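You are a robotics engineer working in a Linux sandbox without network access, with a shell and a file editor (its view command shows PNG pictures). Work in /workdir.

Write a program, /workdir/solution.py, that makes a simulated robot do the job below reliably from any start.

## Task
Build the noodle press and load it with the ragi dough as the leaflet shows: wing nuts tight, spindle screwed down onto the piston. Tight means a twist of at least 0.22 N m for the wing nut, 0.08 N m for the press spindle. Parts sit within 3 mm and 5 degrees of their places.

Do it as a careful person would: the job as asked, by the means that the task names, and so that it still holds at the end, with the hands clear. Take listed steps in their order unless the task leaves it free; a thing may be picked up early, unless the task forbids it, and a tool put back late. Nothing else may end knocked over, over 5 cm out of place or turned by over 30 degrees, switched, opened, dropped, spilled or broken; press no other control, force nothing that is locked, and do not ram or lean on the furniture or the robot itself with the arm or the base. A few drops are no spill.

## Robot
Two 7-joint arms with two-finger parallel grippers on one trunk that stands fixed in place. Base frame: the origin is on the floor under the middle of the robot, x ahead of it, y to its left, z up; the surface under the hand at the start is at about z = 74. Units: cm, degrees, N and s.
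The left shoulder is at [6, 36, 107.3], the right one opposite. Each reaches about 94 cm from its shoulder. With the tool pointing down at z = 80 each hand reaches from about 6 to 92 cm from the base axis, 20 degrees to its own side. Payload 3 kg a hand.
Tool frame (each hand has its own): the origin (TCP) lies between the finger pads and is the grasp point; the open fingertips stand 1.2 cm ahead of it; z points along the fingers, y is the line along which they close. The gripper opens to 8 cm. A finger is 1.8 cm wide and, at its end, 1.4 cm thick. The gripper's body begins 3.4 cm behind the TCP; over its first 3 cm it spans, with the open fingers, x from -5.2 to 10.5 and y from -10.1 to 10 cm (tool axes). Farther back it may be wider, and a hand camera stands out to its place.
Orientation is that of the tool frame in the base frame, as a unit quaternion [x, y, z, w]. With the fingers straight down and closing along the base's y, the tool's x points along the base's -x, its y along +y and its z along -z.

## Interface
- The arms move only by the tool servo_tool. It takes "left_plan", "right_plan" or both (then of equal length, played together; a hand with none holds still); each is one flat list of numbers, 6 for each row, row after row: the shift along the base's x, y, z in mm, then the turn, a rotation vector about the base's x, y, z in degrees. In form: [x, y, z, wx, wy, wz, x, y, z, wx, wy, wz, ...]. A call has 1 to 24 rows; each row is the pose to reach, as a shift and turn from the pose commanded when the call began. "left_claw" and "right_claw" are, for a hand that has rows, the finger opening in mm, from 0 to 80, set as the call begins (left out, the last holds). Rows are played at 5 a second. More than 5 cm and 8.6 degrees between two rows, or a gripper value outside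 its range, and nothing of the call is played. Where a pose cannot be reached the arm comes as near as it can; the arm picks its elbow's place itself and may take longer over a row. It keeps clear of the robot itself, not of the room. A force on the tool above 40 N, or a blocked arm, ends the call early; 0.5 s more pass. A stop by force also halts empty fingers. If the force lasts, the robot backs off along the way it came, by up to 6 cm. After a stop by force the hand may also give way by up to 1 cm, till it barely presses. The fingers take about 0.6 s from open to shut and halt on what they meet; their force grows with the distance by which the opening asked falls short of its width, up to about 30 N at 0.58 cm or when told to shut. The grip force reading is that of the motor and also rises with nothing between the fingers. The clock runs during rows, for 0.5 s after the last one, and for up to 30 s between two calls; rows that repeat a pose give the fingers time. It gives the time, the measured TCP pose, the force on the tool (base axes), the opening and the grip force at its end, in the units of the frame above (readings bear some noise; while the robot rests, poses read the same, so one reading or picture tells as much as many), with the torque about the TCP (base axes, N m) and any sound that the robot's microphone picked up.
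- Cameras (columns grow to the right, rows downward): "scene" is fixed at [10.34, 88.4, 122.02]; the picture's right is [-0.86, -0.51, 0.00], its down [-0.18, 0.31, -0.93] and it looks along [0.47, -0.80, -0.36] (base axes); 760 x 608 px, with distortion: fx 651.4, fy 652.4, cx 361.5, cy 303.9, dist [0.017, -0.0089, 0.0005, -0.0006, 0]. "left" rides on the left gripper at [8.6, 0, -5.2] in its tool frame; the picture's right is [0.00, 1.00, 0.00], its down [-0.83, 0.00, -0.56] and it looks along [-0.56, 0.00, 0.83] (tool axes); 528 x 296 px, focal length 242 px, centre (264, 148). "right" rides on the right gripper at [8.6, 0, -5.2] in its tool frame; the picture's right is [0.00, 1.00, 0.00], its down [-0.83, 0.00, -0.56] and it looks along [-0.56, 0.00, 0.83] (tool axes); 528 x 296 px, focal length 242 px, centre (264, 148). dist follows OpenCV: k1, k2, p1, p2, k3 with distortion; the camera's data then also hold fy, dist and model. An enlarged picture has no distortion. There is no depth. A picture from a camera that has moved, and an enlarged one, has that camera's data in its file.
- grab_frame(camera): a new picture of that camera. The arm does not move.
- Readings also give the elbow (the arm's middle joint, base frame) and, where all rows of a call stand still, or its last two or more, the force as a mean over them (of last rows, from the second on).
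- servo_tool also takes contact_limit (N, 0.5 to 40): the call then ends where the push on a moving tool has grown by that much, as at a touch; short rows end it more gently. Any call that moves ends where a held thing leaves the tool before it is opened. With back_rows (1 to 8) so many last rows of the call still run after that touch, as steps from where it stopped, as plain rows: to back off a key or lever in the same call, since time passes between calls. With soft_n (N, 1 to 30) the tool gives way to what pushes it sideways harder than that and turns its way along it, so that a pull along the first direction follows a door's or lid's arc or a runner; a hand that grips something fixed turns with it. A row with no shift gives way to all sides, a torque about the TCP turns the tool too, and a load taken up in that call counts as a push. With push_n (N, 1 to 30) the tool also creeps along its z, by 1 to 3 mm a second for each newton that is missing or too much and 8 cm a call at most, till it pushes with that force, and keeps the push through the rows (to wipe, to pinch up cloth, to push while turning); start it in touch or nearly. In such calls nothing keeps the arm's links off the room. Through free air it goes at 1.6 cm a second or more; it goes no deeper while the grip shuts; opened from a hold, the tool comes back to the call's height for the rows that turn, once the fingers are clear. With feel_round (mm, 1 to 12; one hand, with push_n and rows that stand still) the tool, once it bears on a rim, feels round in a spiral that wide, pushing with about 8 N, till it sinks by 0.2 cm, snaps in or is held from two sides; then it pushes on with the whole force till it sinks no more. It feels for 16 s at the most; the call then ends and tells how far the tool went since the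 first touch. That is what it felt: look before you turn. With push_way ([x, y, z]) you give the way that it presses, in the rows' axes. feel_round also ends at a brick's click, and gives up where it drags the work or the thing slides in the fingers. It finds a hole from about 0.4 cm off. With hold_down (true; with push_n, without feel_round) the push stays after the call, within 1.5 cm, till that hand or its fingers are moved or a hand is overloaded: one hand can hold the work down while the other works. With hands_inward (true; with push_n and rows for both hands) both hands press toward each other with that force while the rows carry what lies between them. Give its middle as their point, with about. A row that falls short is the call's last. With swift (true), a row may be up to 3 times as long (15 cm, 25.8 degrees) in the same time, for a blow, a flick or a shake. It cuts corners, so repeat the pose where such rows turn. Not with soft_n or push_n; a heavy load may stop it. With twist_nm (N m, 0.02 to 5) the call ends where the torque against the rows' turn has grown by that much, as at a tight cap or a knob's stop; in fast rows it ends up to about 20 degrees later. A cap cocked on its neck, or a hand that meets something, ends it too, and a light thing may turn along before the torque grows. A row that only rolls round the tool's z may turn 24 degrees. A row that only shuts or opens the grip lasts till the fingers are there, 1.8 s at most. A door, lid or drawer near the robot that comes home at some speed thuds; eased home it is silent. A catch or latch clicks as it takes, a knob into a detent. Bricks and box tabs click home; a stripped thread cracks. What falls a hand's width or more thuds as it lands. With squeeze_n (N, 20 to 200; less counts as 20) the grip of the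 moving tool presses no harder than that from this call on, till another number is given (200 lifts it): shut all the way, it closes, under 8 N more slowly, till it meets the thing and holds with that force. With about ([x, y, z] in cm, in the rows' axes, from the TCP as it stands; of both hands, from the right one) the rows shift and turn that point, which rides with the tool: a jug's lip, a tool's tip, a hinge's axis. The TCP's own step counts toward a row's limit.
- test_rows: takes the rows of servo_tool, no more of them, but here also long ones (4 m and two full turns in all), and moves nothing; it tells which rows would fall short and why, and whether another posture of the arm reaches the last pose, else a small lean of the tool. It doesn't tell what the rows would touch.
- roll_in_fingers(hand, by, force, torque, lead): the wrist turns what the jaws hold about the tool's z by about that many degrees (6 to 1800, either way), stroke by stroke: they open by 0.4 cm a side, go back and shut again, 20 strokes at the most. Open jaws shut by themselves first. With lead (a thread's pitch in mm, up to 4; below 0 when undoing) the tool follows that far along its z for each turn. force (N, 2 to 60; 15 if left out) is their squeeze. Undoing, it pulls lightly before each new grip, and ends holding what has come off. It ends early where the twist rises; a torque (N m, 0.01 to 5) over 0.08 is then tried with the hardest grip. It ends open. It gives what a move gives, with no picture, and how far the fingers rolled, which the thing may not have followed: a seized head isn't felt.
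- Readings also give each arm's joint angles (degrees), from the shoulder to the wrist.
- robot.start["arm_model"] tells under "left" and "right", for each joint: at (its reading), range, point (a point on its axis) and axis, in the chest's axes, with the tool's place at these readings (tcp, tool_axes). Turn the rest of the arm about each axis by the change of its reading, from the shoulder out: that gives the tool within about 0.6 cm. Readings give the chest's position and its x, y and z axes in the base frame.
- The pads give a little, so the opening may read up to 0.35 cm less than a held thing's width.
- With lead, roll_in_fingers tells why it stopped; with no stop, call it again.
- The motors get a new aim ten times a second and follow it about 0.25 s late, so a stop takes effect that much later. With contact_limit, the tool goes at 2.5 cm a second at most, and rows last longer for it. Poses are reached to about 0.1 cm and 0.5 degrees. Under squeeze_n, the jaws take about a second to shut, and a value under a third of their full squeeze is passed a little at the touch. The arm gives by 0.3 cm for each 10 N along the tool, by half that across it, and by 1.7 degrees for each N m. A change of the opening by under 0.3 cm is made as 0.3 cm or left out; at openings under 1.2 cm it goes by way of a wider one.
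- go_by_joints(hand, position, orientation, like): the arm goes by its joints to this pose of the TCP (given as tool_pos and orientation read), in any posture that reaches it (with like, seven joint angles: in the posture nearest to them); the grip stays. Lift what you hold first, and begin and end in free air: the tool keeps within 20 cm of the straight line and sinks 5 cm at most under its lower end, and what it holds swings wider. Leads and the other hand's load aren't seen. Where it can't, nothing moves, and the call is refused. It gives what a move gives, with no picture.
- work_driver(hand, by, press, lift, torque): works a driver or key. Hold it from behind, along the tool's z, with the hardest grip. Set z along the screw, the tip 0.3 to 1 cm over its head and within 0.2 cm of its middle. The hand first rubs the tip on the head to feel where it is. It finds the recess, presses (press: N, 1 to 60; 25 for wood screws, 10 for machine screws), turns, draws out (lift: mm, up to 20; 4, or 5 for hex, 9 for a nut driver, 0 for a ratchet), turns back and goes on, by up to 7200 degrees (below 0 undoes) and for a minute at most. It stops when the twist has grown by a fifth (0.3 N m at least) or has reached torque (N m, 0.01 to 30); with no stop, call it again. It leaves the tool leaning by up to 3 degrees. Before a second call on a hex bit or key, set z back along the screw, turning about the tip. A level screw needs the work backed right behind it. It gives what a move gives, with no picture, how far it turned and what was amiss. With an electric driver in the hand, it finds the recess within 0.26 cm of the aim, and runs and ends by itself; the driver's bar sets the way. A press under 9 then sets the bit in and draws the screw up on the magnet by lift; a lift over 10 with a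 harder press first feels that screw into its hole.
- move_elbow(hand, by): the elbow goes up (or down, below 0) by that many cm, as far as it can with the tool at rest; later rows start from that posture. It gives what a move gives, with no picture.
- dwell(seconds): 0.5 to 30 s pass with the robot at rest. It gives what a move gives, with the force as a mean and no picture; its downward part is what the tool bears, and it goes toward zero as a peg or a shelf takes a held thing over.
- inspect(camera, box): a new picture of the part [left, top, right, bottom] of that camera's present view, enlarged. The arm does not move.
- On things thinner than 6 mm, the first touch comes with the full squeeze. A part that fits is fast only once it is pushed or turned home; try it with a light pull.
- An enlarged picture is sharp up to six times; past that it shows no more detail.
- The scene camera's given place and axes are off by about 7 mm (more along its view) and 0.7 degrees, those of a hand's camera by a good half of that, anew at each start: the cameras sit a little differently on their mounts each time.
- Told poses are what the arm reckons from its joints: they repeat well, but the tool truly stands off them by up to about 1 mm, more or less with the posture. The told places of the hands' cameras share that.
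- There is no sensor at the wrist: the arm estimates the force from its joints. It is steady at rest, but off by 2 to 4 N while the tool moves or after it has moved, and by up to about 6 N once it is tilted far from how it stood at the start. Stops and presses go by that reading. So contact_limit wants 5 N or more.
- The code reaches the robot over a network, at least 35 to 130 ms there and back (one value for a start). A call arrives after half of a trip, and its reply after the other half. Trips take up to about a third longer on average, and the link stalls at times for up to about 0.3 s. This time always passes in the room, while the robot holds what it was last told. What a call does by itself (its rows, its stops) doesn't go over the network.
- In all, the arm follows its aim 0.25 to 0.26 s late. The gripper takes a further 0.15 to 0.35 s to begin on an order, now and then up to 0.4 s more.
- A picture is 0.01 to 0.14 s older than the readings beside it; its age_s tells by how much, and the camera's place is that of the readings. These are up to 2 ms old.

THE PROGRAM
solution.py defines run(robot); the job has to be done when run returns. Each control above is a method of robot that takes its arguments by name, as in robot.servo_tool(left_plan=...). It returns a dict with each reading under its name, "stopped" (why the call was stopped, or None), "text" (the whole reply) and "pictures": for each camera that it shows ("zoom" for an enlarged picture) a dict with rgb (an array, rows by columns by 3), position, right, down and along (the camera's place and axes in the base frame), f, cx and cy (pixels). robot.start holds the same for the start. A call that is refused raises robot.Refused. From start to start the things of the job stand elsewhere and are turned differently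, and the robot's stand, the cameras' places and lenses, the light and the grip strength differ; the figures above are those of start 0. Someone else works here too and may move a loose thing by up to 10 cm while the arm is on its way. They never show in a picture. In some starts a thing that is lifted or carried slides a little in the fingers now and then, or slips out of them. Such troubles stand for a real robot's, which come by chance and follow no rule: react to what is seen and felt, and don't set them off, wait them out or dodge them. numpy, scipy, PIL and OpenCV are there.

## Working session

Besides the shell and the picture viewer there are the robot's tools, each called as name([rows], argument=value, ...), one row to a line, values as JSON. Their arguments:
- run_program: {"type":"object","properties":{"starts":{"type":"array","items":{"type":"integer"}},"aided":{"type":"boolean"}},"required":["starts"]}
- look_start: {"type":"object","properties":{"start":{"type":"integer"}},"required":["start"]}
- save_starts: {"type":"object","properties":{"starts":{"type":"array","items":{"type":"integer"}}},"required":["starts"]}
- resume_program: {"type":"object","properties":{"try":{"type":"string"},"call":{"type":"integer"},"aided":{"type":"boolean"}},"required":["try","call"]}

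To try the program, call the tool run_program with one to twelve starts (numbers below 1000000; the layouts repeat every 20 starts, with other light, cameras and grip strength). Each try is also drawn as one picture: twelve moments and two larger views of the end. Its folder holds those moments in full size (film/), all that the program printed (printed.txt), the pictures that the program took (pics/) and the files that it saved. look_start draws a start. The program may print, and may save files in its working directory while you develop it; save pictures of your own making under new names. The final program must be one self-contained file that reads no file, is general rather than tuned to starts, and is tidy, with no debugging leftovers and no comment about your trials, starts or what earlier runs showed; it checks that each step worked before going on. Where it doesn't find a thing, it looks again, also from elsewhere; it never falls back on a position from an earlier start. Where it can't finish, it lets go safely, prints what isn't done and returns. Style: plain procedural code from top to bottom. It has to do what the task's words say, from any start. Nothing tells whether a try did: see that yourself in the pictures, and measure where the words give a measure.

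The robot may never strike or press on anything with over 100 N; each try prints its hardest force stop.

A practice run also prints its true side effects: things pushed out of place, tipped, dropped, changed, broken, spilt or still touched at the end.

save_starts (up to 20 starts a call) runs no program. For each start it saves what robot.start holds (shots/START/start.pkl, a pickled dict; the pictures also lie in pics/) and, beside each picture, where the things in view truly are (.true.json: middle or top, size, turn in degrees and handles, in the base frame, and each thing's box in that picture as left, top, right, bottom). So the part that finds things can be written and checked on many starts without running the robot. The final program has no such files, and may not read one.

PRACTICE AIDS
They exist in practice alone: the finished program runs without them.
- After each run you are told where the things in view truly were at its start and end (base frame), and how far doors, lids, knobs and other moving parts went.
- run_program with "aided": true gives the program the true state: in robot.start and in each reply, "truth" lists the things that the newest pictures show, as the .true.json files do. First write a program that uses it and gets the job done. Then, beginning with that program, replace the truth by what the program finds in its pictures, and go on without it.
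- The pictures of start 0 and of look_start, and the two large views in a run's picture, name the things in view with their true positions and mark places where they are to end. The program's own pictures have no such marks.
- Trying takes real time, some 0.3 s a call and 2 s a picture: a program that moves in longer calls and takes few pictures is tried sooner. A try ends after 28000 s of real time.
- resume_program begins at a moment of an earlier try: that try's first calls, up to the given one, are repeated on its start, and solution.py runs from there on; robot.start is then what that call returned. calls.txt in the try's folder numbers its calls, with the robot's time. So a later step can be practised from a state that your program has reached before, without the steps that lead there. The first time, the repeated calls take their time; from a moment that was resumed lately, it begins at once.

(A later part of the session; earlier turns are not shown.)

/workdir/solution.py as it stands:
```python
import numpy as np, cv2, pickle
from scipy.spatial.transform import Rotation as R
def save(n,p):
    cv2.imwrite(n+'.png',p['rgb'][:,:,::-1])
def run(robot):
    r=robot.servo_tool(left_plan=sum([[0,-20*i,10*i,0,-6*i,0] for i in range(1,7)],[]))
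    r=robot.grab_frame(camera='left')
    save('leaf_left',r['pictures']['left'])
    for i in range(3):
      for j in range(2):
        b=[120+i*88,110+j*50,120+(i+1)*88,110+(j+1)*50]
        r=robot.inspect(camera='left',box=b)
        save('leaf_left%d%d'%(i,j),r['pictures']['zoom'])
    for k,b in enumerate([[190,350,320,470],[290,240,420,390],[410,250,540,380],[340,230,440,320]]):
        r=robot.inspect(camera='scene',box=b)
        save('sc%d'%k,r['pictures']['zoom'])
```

View /tmp/lay.png

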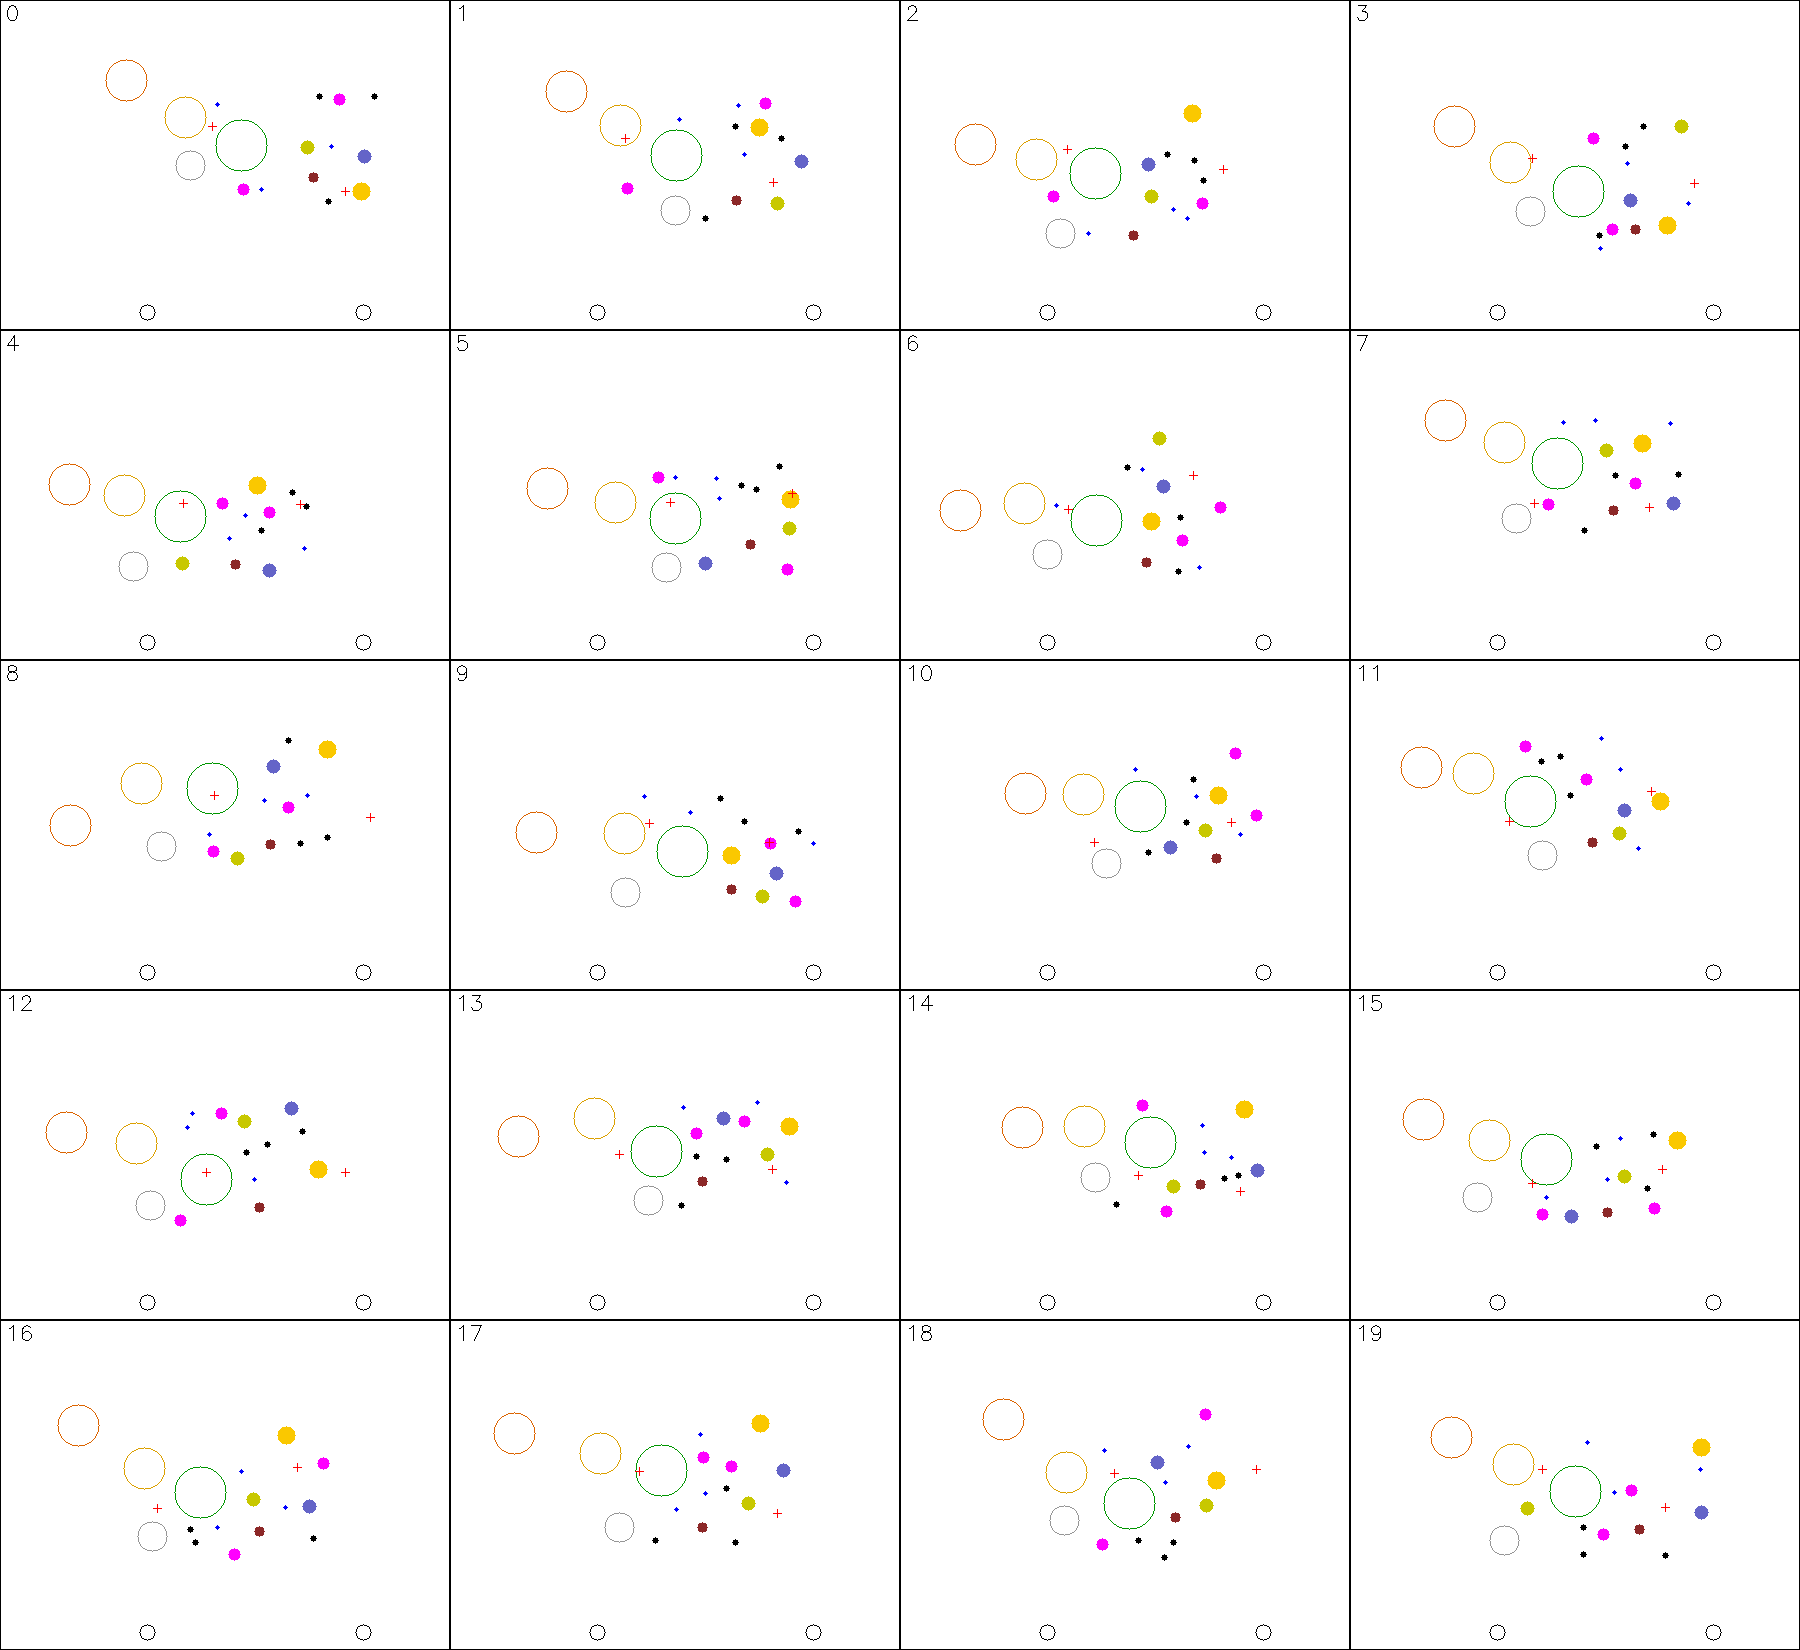

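```bash
cd /workdir && python3 -c "
import cv2,numpy as np
ims=[cv2.imread(f'shots/{s}/pics/000_scene.png') for s in range(6,18)]
ims=[cv2.resize(i,(500,400),interpolation=cv2.INTER_AREA) for i in ims]
cv2.imwrite(f'/tmp/m1.png',np.vstack([np.hstack(ims[i*4:i*4+4]) for i in range(3)]))
ims=[cv2.imread(f'shots/{s}/pics/000_right.png') for s in range(0,20)]
cv2.imwrite(f'/tmp/m2.png',np.vstack([np.hstack(ims[i*4:i*4+4]) for i in range(5)]))
"
```

```text
(no output)
```

View /tmp/m1.png

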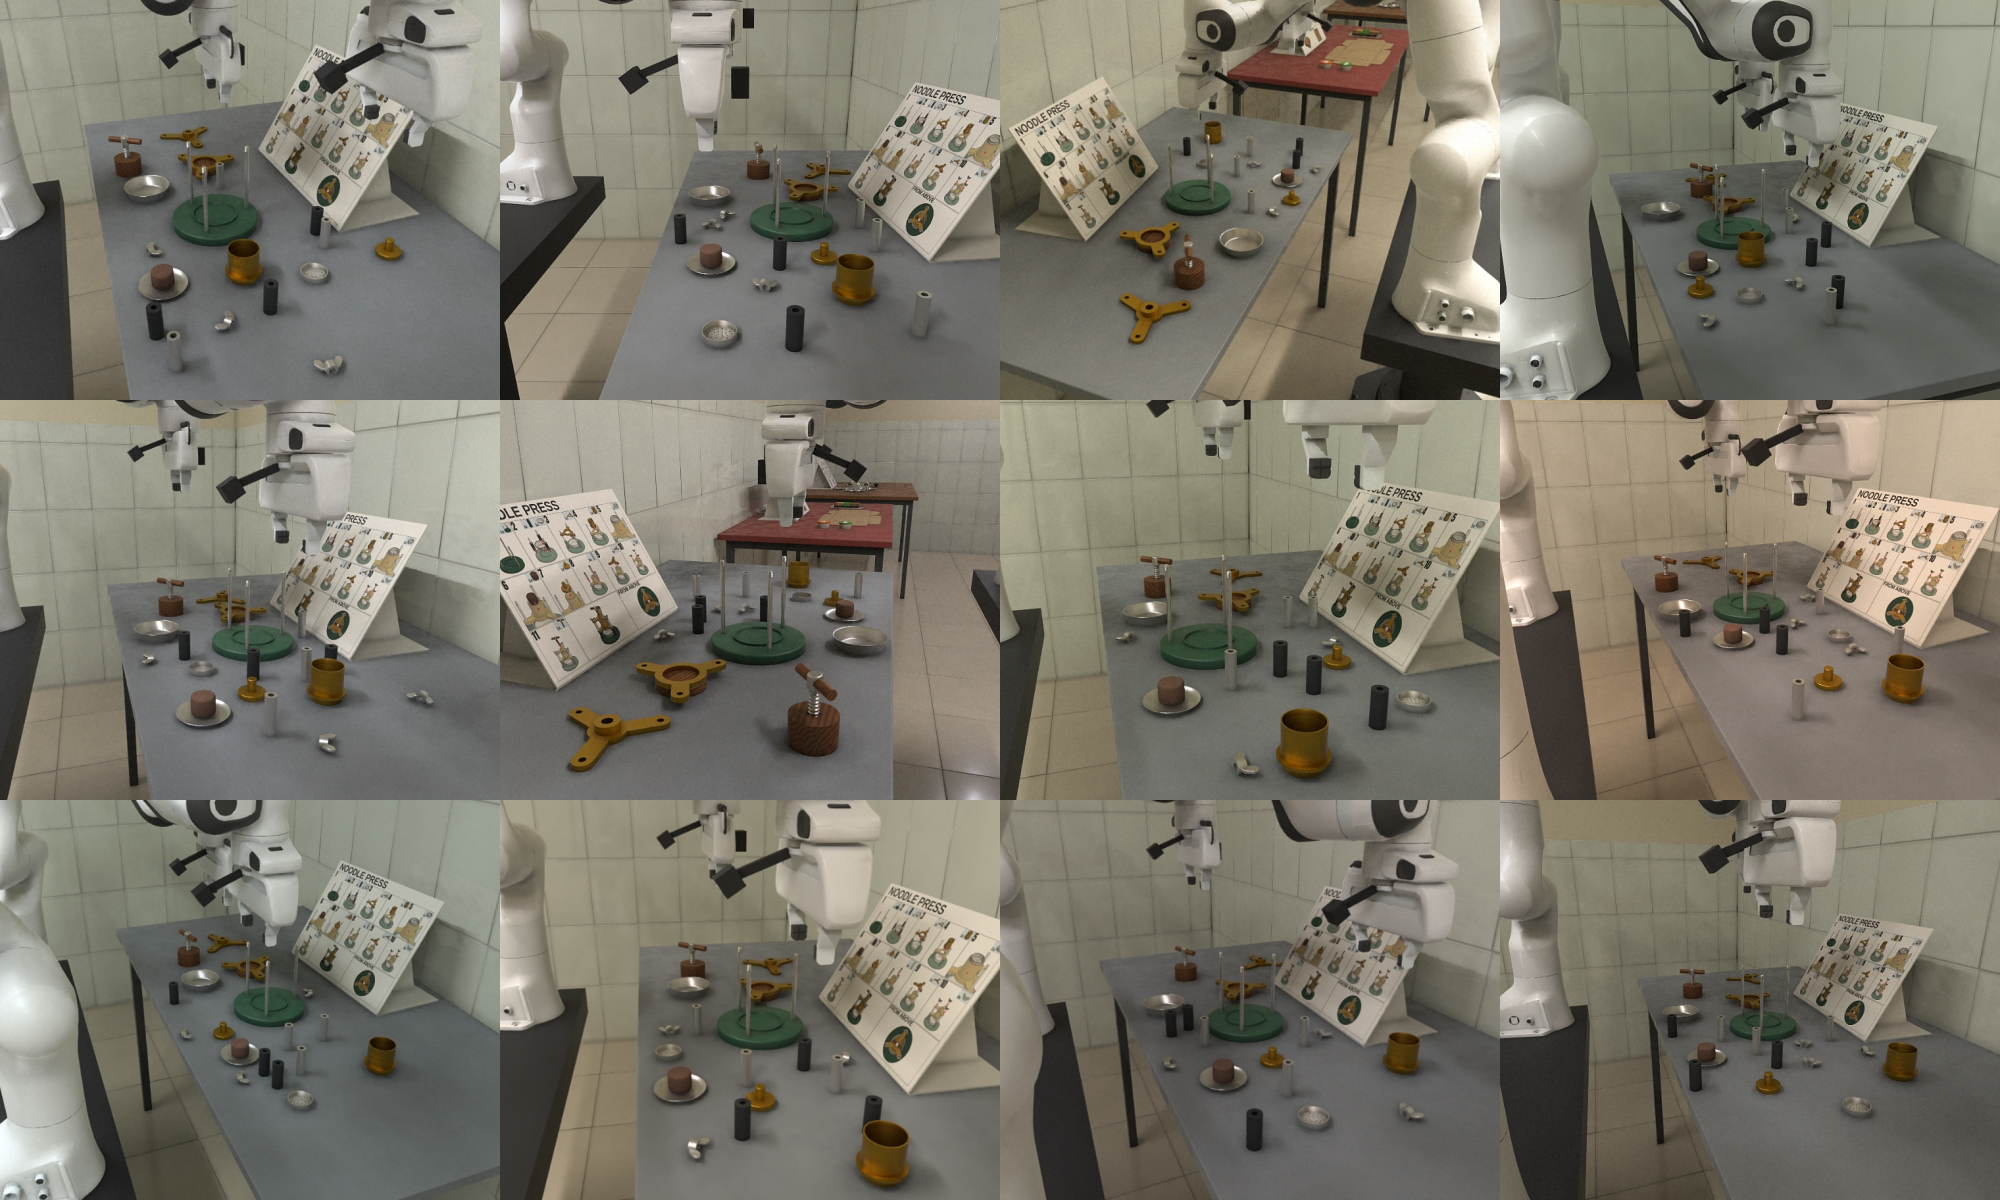

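View /tmp/m2.png

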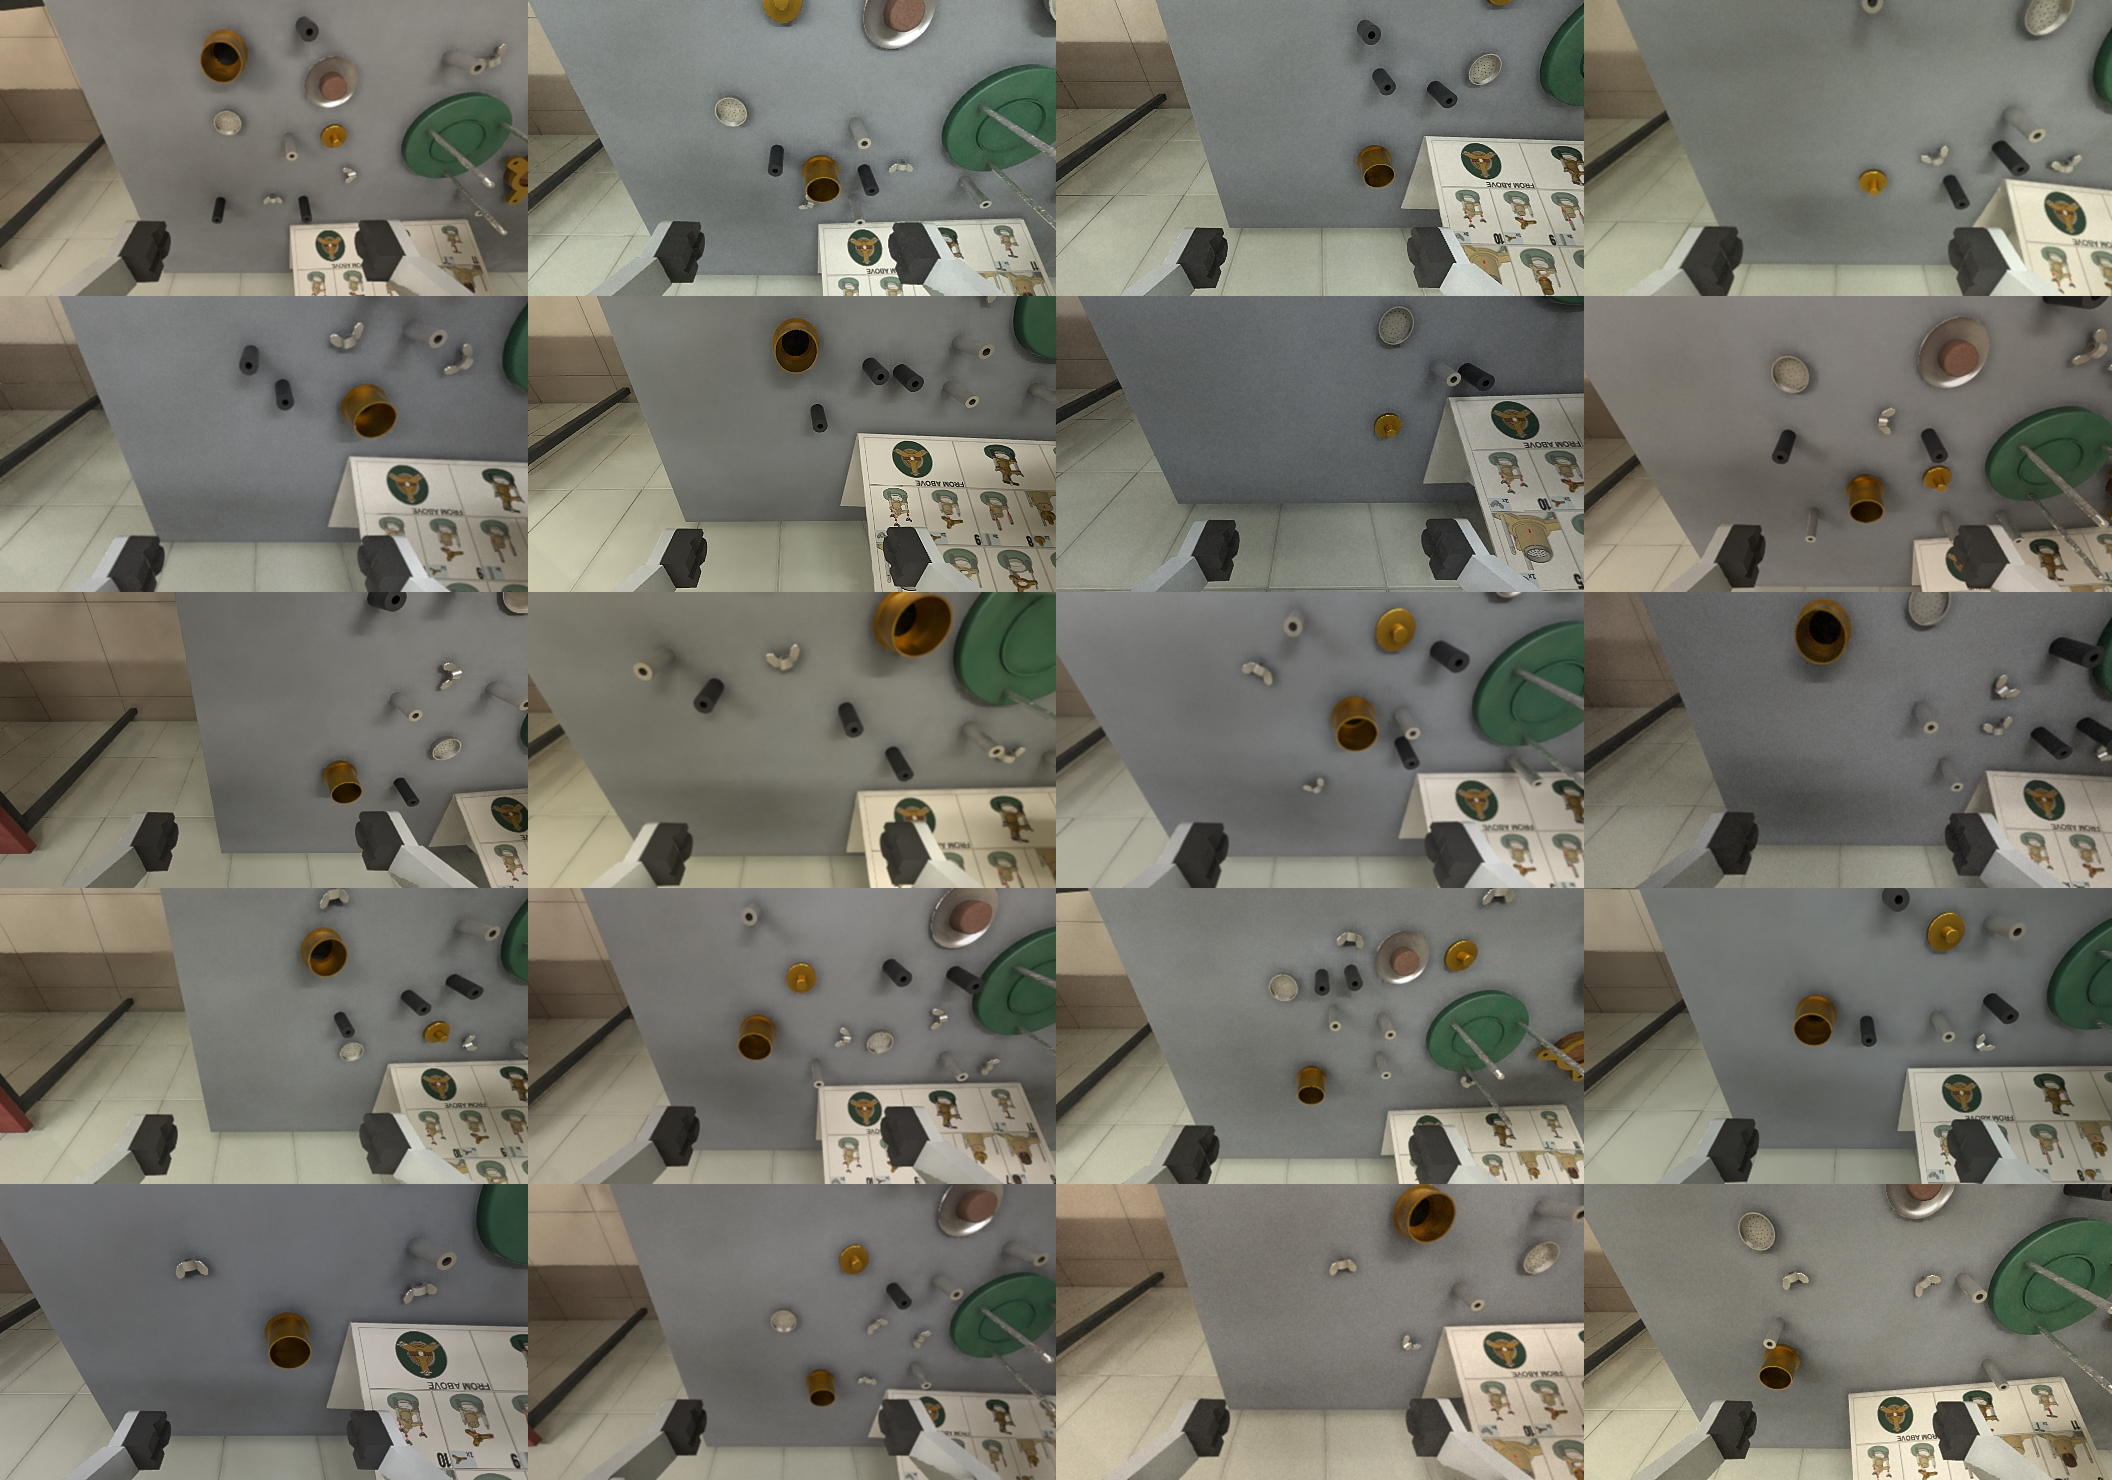

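```bash
mkdir -p /workdir/dev && cd /workdir && cat > dev/base0.py <<'E'
import numpy as np, cv2, time, pickle
from scipy.spatial.transform import Rotation as Rot
np.set_printoptions(precision=3,suppress=True,linewidth=200)
S={}
DOWN=np.diag([-1.,1,-1])
def rz(a): return Rot.from_euler('z',a,degrees=True).as_matrix()
def ry(a): return Rot.from_euler('y',a,degrees=True).as_matrix()
def rx(a): return Rot.from_euler('x',a,degrees=True).as_matrix()
def ori(yaw,tilt=0): return rz(yaw)@ry(tilt)@DOWN
def call(name,**k):
    r=getattr(S['robot'],name)(**k)
    if 'left_tool_pos' in r: S['r']=r
    if r.get('stopped'): print('STOP',name,r['stopped'])
    return r
def pose(h):
    r=S['r']; return np.array(r[h+'_tool_pos']),Rot.from_quat(r[h+'_orientation']).as_matrix()
def goto(h,p,R=None,step=4.0,astep=7,claw=None,hold=0,**k):
    while True:
        p0,R0=pose(h)
        if R is None: R=R0
        d=np.array(p,float)-p0; w=Rot.from_matrix(R@R0.T).as_rotvec(degrees=True)
        n=int(max(1,np.ceil(np.linalg.norm(d)/step),np.ceil(np.linalg.norm(w)/astep)))
        m=min(n,24-hold)
        rows=[list(np.r_[d*10,w]*(i+1)/n) for i in range(m)]
        rows+=[rows[-1]]*hold
        a={h+'_plan':[float(x) for x in np.ravel(rows)]}
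        if claw is not None: a[h+'_claw']=float(claw)
        r=call('servo_tool',**a,**k)
        if m==n or r['stopped']: return r
def rel(h,d,w=(0,0,0),n=1,claw=None,hold=0,**k):
    rows=[list(np.r_[np.array(d)*10,w]*(i+1)/n) for i in range(n)]
    rows+=[rows[-1]]*hold
    a={h+'_plan':[float(x) for x in np.ravel(rows)]}
    if claw is not None: a[h+'_claw']=float(claw)
    return call('servo_tool',**a,**k)
def proj(pic,P):
    q=(np.asarray(P,float)-pic['position'])@np.array([pic['right'],pic['down'],pic['along']]).T
    return np.stack([pic['cx']+pic['f']*q[...,0]/q[...,2],pic['cy']+pic.get('fy',pic['f'])*q[...,1]/q[...,2]],-1)
def cam(h):
    if h=='scene': return S['robot'].start['pictures']['scene'] if 'scene' in S['robot'].start.get('pictures',{}) else S['scene']
    p,R=pose(h)
    return dict(position=p+R@[8.6,0,-5.2],right=R@[0,1,0],down=R@[-.8265,0,-.5629],along=R@[-.5629,0,.8265],f=241.9,cx=264,cy=148)
def zoom(h,P,size):
    c=cam(h); u,v=proj(c,P); dist=np.dot(np.array(P)-c['position'],c['along'])
    W,H=(760,608) if h=='scene' else (528,296)
    hh=min(H/2,max(size*c['f']/dist/2,H/12)); hw=hh*W/H
    u=np.clip(u,hw,W-hw); v=np.clip(v,hh,H-hh)
    return call('inspect',camera=h,box=[int(round(x)) for x in (u-hw,v-hh,u+hw,v+hh)])['pictures']['zoom']
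def show(h,tag=''):
    r=S['r']; p,R=pose(h)
    print(tag,'t',r['clock'],'p',p,'rv',Rot.from_matrix(R@DOWN.T).as_rotvec(degrees=True),'F',r[h+'_ft_force'],'T',r[h+'_wrist_torque'],'gap',r[h+'_finger_gap'],'gf',r[h+'_finger_force'])
def extra(r):
    return ' | '.join(l for l in r['text'].split('\n') if not l.startswith(('left_','right_','chest','clock')))
def truth(name,i=0):
    return [t for t in S['r']['truth'] if t['name']==name][i]
def init(robot):
    S['robot']=robot; S['r']=robot.start
E
cat > dev/e1.py <<'E'
def run(robot):
    init(robot)
    t0=time.time()
    h='right'
    for yaw in (0,90,-90):
      for claw in (80,0):
        goto(h,[55,-25,100],ori(yaw),claw=claw,hold=3)
        show(h)
        zoom('scene',[55,-25,109],26)
        call('grab_frame',camera=h)
    print(time.time()-t0)
    rng=np.random.default_rng(0)
    for i in range(12):
        p=np.array([55,-10,95])+rng.uniform(-8,8,3)*[1,1,.3]; R=ori(rng.uniform(-60,60))
        for k in range(3):
            goto(h,p,R); q,Q=pose(h); print(i,k,(q-p)*10,Rot.from_matrix(Q@R.T).as_rotvec(degrees=True),S['r'][h+'_ft_force'])
        r=call('dwell',seconds=1); q,Q=pose(h); print(i,'d',(q-p)*10,Rot.from_matrix(Q@R.T).as_rotvec(degrees=True),S['r'][h+'_ft_force'])
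    print(time.time()-t0)
E
cat dev/base0.py dev/e1.py > solution.py
```

```text
(no output)
```

run_program(starts=[7], aided=true)

```text
start 7: the program ran to its end; ended at 77 s after 67 calls; force stops 0; side effects: none; picture: runs/005_start7/film.png
truly, at the start (base frame, cm): press base middle [65.6, 15.7, 82.0], turned -91.0 degrees; steel noodle dish middle [47.3, 29.6, 75.2], turned 160.0 degrees; barrel cradle middle [72.5, 33.6, 75.8], turned -89.0 degrees; head plate middle [80.0, 53.3, 75.0], turned -100.0 degrees; press barrel middle [72.1, -12.6, 77.0], turned -139.0 degrees; noodle die middle [52.1, -22.8, 74.6], turned 100.0 degrees; ragi dough middle [49.8, -2.7, 75.9], turned -77.0 degrees; brass piston middle [69.8, -0.5, 75.6], turned -20.0 degrees; black press leg middle [43.2, 6.9, 76.7], turned -44.0 degrees; steel press sleeve middle [79.3, 13.8, 77.1], turned 37.0 degrees; black press leg middle [61.8, -24.6, 76.7], turned -165.0 degrees; steel press sleeve middle [78.9, -21.9, 77.1], turned -62.0 degrees; black press leg middle [61.6, -3.4, 76.7], turned 56.0 degrees; steel press sleeve middle [79.7, 3.2, 77.1], turned -42.0 degrees; wing nut middle [51.7, 18.8, 74.9], turned 47.0 degrees; wing nut middle [58.8, -10.2, 74.9], turned 175.0 degrees
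truly, at the end (base frame, cm): press base middle [65.6, 15.7, 82.0], turned -91.0 degrees; steel noodle dish middle [47.3, 29.6, 75.2], turned 160.0 degrees; barrel cradle middle [72.5, 33.6, 75.8], turned -89.0 degrees; head plate middle [80.0, 53.3, 75.0], turned -100.0 degrees; press barrel middle [72.1, -12.6, 77.0], turned -139.0 degrees; noodle die middle [52.1, -22.8, 74.6], turned 100.0 degrees; ragi dough middle [49.8, -2.7, 75.9], turned -77.0 degrees; brass piston middle [69.8, -0.5, 75.6], turned -20.0 degrees; black press leg middle [43.2, 6.9, 76.7], turned -44.0 degrees; steel press sleeve middle [79.3, 13.8, 77.1], turned 37.0 degrees; black press leg middle [61.8, -24.6, 76.7], turned -165.0 degrees; steel press sleeve middle [78.9, -21.9, 77.1], turned -62.0 degrees; black press leg middle [61.6, -3.4, 76.7], turned 56.0 degrees; steel press sleeve middle [79.7, 3.2, 77.1], turned -42.0 degrees; wing nut middle [51.7, 18.8, 74.9], turned 47.0 degrees; wing nut middle [58.8, -10.2, 74.9], turned 175.0 degrees
7, -3.1]
2 d [-0.08  -0.912 -0.261] [ 0.085 -0.313  0.182] [1.1, 0.8, -3.2]
3 0 [ 0.215  0.126 -0.023] [0.439 0.21  0.022] [-0.4, 0.4, -2.0]
3 1 [0.315 0.326 0.077] [-0.216  0.076 -0.232] [-0.4, -0.1, -1.9]
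3 2 [0.315 0.326 0.077] [-0.216  0.076 -0.232] [-0.4, -0.2, -1.9]
3 d [0.315 0.326 0.077] [-0.216  0.076 -0.232] [-0.3, -0.1, -1.9]
4 0 [-0.609  0.066 -0.386] [-0.114  0.009  0.445] [1.4, -2.1, -1.2]
4 1 [ 0.191 -0.434 -0.286] [ 0.    0.   -0.24] [1.6, -1.3, -0.5]
4 2 [ 0.191 -0.334  0.014] [ 0.    0.   -0.24] [1.9, -1.4, -0.6]
4 d [ 0.191 -0.234 -0.086] [ 0.    0.   -0.24] [1.7, -1.3, -0.6]
5 0 [-0.831  0.115  0.51 ] [0.226 0.035 0.283] [1.3, -0.9, -1.3]
5 1 [0.369 0.515 0.31 ] [ 0.244 -0.078  0.283] [1.0, -0.4, -1.3]
5 2 [ 0.369 -0.385 -0.49 ] [-0.34  -0.053 -0.17 ] [1.6, 0.2, -1.3]
5 d [ 0.369 -0.285 -0.39 ] [-0.34  -0.053 -0.17 ] [1.6, 0.1, -1.2]
6 0 [-0.162 -0.488  0.734] [-0.211  0.146  0.097] [0.1, 1.1, -1.0]
6 1 [-0.362  0.212 -0.566] [0.256 0.01  0.042] [1.2, 0.5, -0.8]
6 2 [ 0.138  0.112 -0.366] [0.256 0.01  0.042] [1.4, 0.0, -1.4]
6 d [ 0.138  0.312 -0.366] [0.256 0.01  0.042] [1.5, 0.0, -1.4]
7 0 [-0.287  0.627  0.455] [-0.061  0.469 -0.11 ] [0.6, -0.4, -0.8]
7 1 [ 0.813 -0.373 -0.345] [-0.127 -0.101 -0.11 ] [0.6, 0.4, -0.4]
7 2 [-0.187  0.627  0.555] [-0.127 -0.101 -0.11 ] [0.5, -0.1, -0.2]
7 d [-0.187  0.627  0.555] [-0.127 -0.101 -0.11 ] [0.5, 0.0, -0.1]
8 0 [-0.015 -1.338 -0.517] [ 0.494 -0.45   0.039] [1.0, -1.0, -1.3]
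8 1 [ 0.285  0.562 -0.117] [-0.471  0.563  0.039] [0.3, -0.8, -1.7]
8 2 [ 0.385  0.462 -0.017] [ 0.225 -0.045  0.039] [0.4, -0.8, -1.4]
8 d [ 0.285  0.362 -0.117] [ 0.112 -0.023  0.039] [0.3, -0.8, -1.4]
9 0 [-1.034 -0.818  1.066] [-0.034 -0.227 -0.071] [0.5, 0.3, -1.7]
9 1 [ 0.266  0.582 -0.334] [ 0.017  0.113 -0.071] [-0.2, -0.5, -1.9]
9 2 [ 0.066 -0.718 -0.534] [-0.079  0.244 -0.071] [0.2, 0.1, -1.9]
9 d [ 0.166 -0.618 -0.434] [-0.096  0.13  -0.071] [0.0, 0.0, -1.8]
10 0 [-0.545  0.601 -0.226] [ 0.545 -0.21  -0.001] [0.7, 0.8, -0.8]
10 1 [-0.045  0.201 -0.426] [-0.039 -0.226 -0.001] [0.8, 0.6, -0.6]
10 2 [ 0.055 -0.899  0.674] [-0.526  0.323 -0.001] [0.6, 0.6, -0.7]
10 d [-0.045 -0.999  0.574] [-0.526  0.323 -0.001] [0.4, 0.7, -0.8]
11 0 [-0.159  1.156 -0.004] [0.326 0.158 0.278] [0.3, -1.4, 0.2]
11 1 [ 0.341 -0.444 -0.304] [-0.084 -0.242 -0.305] [1.4, -0.3, -1.1]
11 2 [ 0.641  0.056 -0.104] [-0.044  0.341  0.278] [0.6, -0.7, -0.6]
11 d [ 0.741 -0.044 -0.004] [-0.029  0.227  0.278] [0.7, -0.4, -0.7]
26.249016523361206
```

```bash
cd /workdir; cat runs/005*/printed.txt; ls runs/005*/pics
```

```text
 t 1.8 p [ 55.02 -25.11 100.06] rv [0. 0. 0.] F [0.3, -0.1, -2.4] T [0.12, -0.07, 0.1] gap 8.02 gf 0.1
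 t 3.7 p [ 55.01 -24.92  99.9 ] rv [0. 0. 0.] F [0.2, 0.0, -1.5] T [0.14, -0.1, 0.11] gap 0.0 gf 20.1
 t 7.6 p [ 55.   -25.06 100.02] rv [ 0.127  0.127 90.   ] F [1.0, -0.1, -0.7] T [0.01, -0.02, 0.07] gap 8.02 gf 0.0
 t 9.5 p [ 54.98 -24.91 100.01] rv [-0.127 -0.127 90.   ] F [0.8, -0.4, -1.1] T [0.08, 0.04, 0.03] gap 0.0 gf 30.0
 t 17.1 p [ 54.96 -24.98 100.01] rv [  0.254  -0.127 -89.919] F [-0.2, 0.6, -1.8] T [-0.11, -0.11, 0.17] gap 7.94 gf 0.2
 t 18.6 p [ 55.09 -25.01  99.98] rv [ -0.127   0.254 -89.919] F [0.1, -0.1, -1.7] T [0.04, -0.06, 0.11] gap 0.0 gf 31.7
9.2783203125
0 0 [-0.314  0.434  0.533] [ 0.011  0.256 -0.137] [0.6, -0.3, -1.2]
0 1 [-0.114  0.434 -0.067] [-0.011 -0.256 -0.137] [-0.3, 0.1, -1.3]
0 2 [ 0.086 -0.566 -0.267] [-0.011 -0.256  0.375] [0.4, 0.3, -1.9]
0 d [ 0.086 -0.366 -0.367] [-0.011 -0.256  0.375] [0.4, 0.2, -1.9]
1 0 [-0.523  0.159  0.081] [-0.304  0.279  0.116] [1.5, 0.8, -1.1]
1 1 [ 0.577 -0.441  0.181] [ 0.166 -0.195  0.005] [1.2, 0.6, -1.5]
1 2 [-0.223 -0.141 -0.619] [-0.139  0.084  0.005] [1.1, -0.1, -1.6]
1 d [-0.323  0.159 -0.219] [-0.139  0.084  0.005] [1.3, -0.5, -0.9]
2 0 [ 0.12  -0.412  0.339] [ 0.156  0.042 -0.429] [1.2, 1.0, -2.5]
2 1 [-0.18   0.588  0.039] [-0.455  0.129  0.182] [1.3, 1.0, -2.6]
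2 2 [-0.08  -0.912 -0.061] [ 0.085 -0.313  0.182] [1.0, 0.7, -3.1]
2 d [-0.08  -0.912 -0.261] [ 0.085 -0.313  0.182] [1.1, 0.8, -3.2]
3 0 [ 0.215  0.126 -0.023] [0.439 0.21  0.022] [-0.4, 0.4, -2.0]
3 1 [0.315 0.326 0.077] [-0.216  0.076 -0.232] [-0.4, -0.1, -1.9]
3 2 [0.315 0.326 0.077] [-0.216  0.076 -0.232] [-0.4, -0.2, -1.9]
3 d [0.315 0.326 0.077] [-0.216  0.076 -0.232] [-0.3, -0.1, -1.9]
4 0 [-0.609  0.066 -0.386] [-0.114  0.009  0.445] [1.4, -2.1, -1.2]
4 1 [ 0.191 -0.434 -0.286] [ 0.    0.   -0.24] [1.6, -1.3, -0.5]
4 2 [ 0.191 -0.334  0.014] [ 0.    0.   -0.24] [1.9, -1.4, -0.6]
4 d [ 0.191 -0.234 -0.086] [ 0.    0.   -0.24] [1.7, -1.3, -0.6]
5 0 [-0.831  0.115  0.51 ] [0.226 0.035 0.283] [1.3, -0.9, -1.3]
5 1 [0.369 0.515 0.31 ] [ 0.244 -0.078  0.283] [1.0, -0.4, -1.3]
5 2 [ 0.369 -0.385 -0.49 ] [-0.34  -0.053 -0.17 ] [1.6, 0.2, -1.3]
5 d [ 0.369 -0.285 -0.39 ] [-0.34  -0.053 -0.17 ] [1.6, 0.1, -1.2]
6 0 [-0.162 -0.488  0.734] [-0.211  0.146  0.097] [0.1, 1.1, -1.0]
6 1 [-0.362  0.212 -0.566] [0.256 0.01  0.042] [1.2, 0.5, -0.8]
6 2 [ 0.138  0.112 -0.366] [0.256 0.01  0.042] [1.4, 0.0, -1.4]
6 d [ 0.138  0.312 -0.366] [0.256 0.01  0.042] [1.5, 0.0, -1.4]
7 0 [-0.287  0.627  0.455] [-0.061  0.469 -0.11 ] [0.6, -0.4, -0.8]
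7 1 [ 0.813 -0.373 -0.345] [-0.127 -0.101 -0.11 ] [0.6, 0.4, -0.4]
7 2 [-0.187  0.627  0.555] [-0.127 -0.101 -0.11 ] [0.5, -0.1, -0.2]
7 d [-0.187  0.627  0.555] [-0.127 -0.101 -0.11 ] [0.5, 0.0, -0.1]
8 0 [-0.015 -1.338 -0.517] [ 0.494 -0.45   0.039] [1.0, -1.0, -1.3]
8 1 [ 0.285  0.562 -0.117] [-0.471  0.563  0.039] [0.3, -0.8, -1.7]
8 2 [ 0.385  0.462 -0.017] [ 0.225 -0.045  0.039] [0.4, -0.8, -1.4]
8 d [ 0.285  0.362 -0.117] [ 0.112 -0.023  0.039] [0.3, -0.8, -1.4]
9 0 [-1.034 -0.818  1.066] [-0.034 -0.227 -0.071] [0.5, 0.3, -1.7]
9 1 [ 0.266  0.582 -0.334] [ 0.017  0.113 -0.071] [-0.2, -0.5, -1.9]
9 2 [ 0.066 -0.718 -0.534] [-0.079  0.244 -0.071] [0.2, 0.1, -1.9]
9 d [ 0.166 -0.618 -0.434] [-0.096  0.13  -0.071] [0.0, 0.0, -1.8]
10 0 [-0.545  0.601 -0.226] [ 0.545 -0.21  -0.001] [0.7, 0.8, -0.8]
10 1 [-0.045  0.201 -0.426] [-0.039 -0.226 -0.001] [0.8, 0.6, -0.6]
10 2 [ 0.055 -0.899  0.674] [-0.526  0.323 -0.001] [0.6, 0.6, -0.7]
10 d [-0.045 -0.999  0.574] [-0.526  0.323 -0.001] [0.4, 0.7, -0.8]
11 0 [-0.159  1.156 -0.004] [0.326 0.158 0.278] [0.3, -1.4, 0.2]
11 1 [ 0.341 -0.444 -0.304] [-0.084 -0.242 -0.305] [1.4, -0.3, -1.1]
11 2 [ 0.641  0.056 -0.104] [-0.044  0.341  0.278] [0.6, -0.7, -0.6]
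11 d [ 0.741 -0.044 -0.004] [-0.029  0.227  0.278] [0.7, -0.4, -0.7]
26.249016523361206
000_left.json
000_left.png
000_right.json
000_right.png
000_scene.json
000_scene.png
002_zoom.json
002_zoom.png
003_right.json
003_right.png
005_zoom.json
005_zoom.png
006_right.json
006_right.png
009_zoom.json
009_zoom.png
010_right.json
010_right.png
012_zoom.json
012_zoom.png
013_right.json
013_right.png
017_zoom.json
017_zoom.png
018_right.json
018_right.png
020_zoom.json
020_zoom.png
021_right.json
021_right.png
```

```bash
cd /workdir; cat > dev/util.py <<'E'
import json,cv2,numpy as np,glob
from scipy.spatial.transform import Rotation as Rot
np.set_printoptions(precision=3,suppress=True,linewidth=200)
def load(path):
    path=path.replace('.png','').replace('.json','')
    d=json.load(open(path+'.json'))
    d={k:(np.array(v) if isinstance(v,list) else v) for k,v in d.items()}
    d['rgb']=cv2.imread(path+'.png')[:,:,::-1].copy()
    return d
def proj(pic,P):
    q=(np.asarray(P,float)-pic['position'])@np.array([pic['right'],pic['down'],pic['along']]).T
    return np.stack([pic['cx']+pic['f']*q[...,0]/q[...,2],pic['cy']+pic.get('fy',pic['f'])*q[...,1]/q[...,2]],-1)
def mosaic(ims,cols,out,size=None):
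    if size is None: size=(max(i.shape[1] for i in ims),max(i.shape[0] for i in ims))
    t=[]
    for i in ims:
        s=min(size[0]/i.shape[1],size[1]/i.shape[0])
        j=cv2.resize(i,None,fx=s,fy=s,interpolation=cv2.INTER_AREA if s<1 else cv2.INTER_CUBIC) if s!=1 else i
        c=np.zeros((size[1],size[0],3),np.uint8); c[:min(j.shape[0],size[1]),:min(j.shape[1],size[0])]=j[:size[1],:size[0]]; t.append(c)
    while len(t)%cols: t.append(np.zeros_like(t[0]))
    cv2.imwrite(out,np.vstack([np.hstack(t[i:i+cols]) for i in range(0,len(t),cols)]))
E
cat > dev/v1.py <<'E'
import sys; sys.path.insert(0,'dev')
from util import *
DOWN=np.diag([-1.,1,-1])
ims=[]
for n,yaw,p in (('002',0,[55.02,-25.11,100.06]),('009',90,[55,-25.06,100.02]),('017',-90,[54.96,-24.98,100.01]),('020',-90,[55.09,-25.01,99.98])):
    pic=load(f'runs/005_start7/pics/{n}_zoom'); im=pic['rgb'][:,:,::-1].copy()
    R=Rot.from_euler('z',yaw,degrees=True).as_matrix()@DOWN
    for a in range(-12,13,2):
        for z in range(-22,3,2):
            q=[a,0,z] if yaw==0 else [0,a,z]
            u=proj(pic,np.array(p)+R@q); cv2.circle(im,(int(u[0]),int(u[1])),2 if (a%10 and z%10) else 3,(0,0,255) if (a and z) else (255,0,0),-1)
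    ims.append(im)
mosaic(ims,2,'/tmp/a.png')
mosaic([cv2.imread(f'runs/005_start7/pics/{n}_right.png') for n in ('003','006')],2,'/tmp/b.png')
E
python3 dev/v1.py
```

```text
(no output)
```

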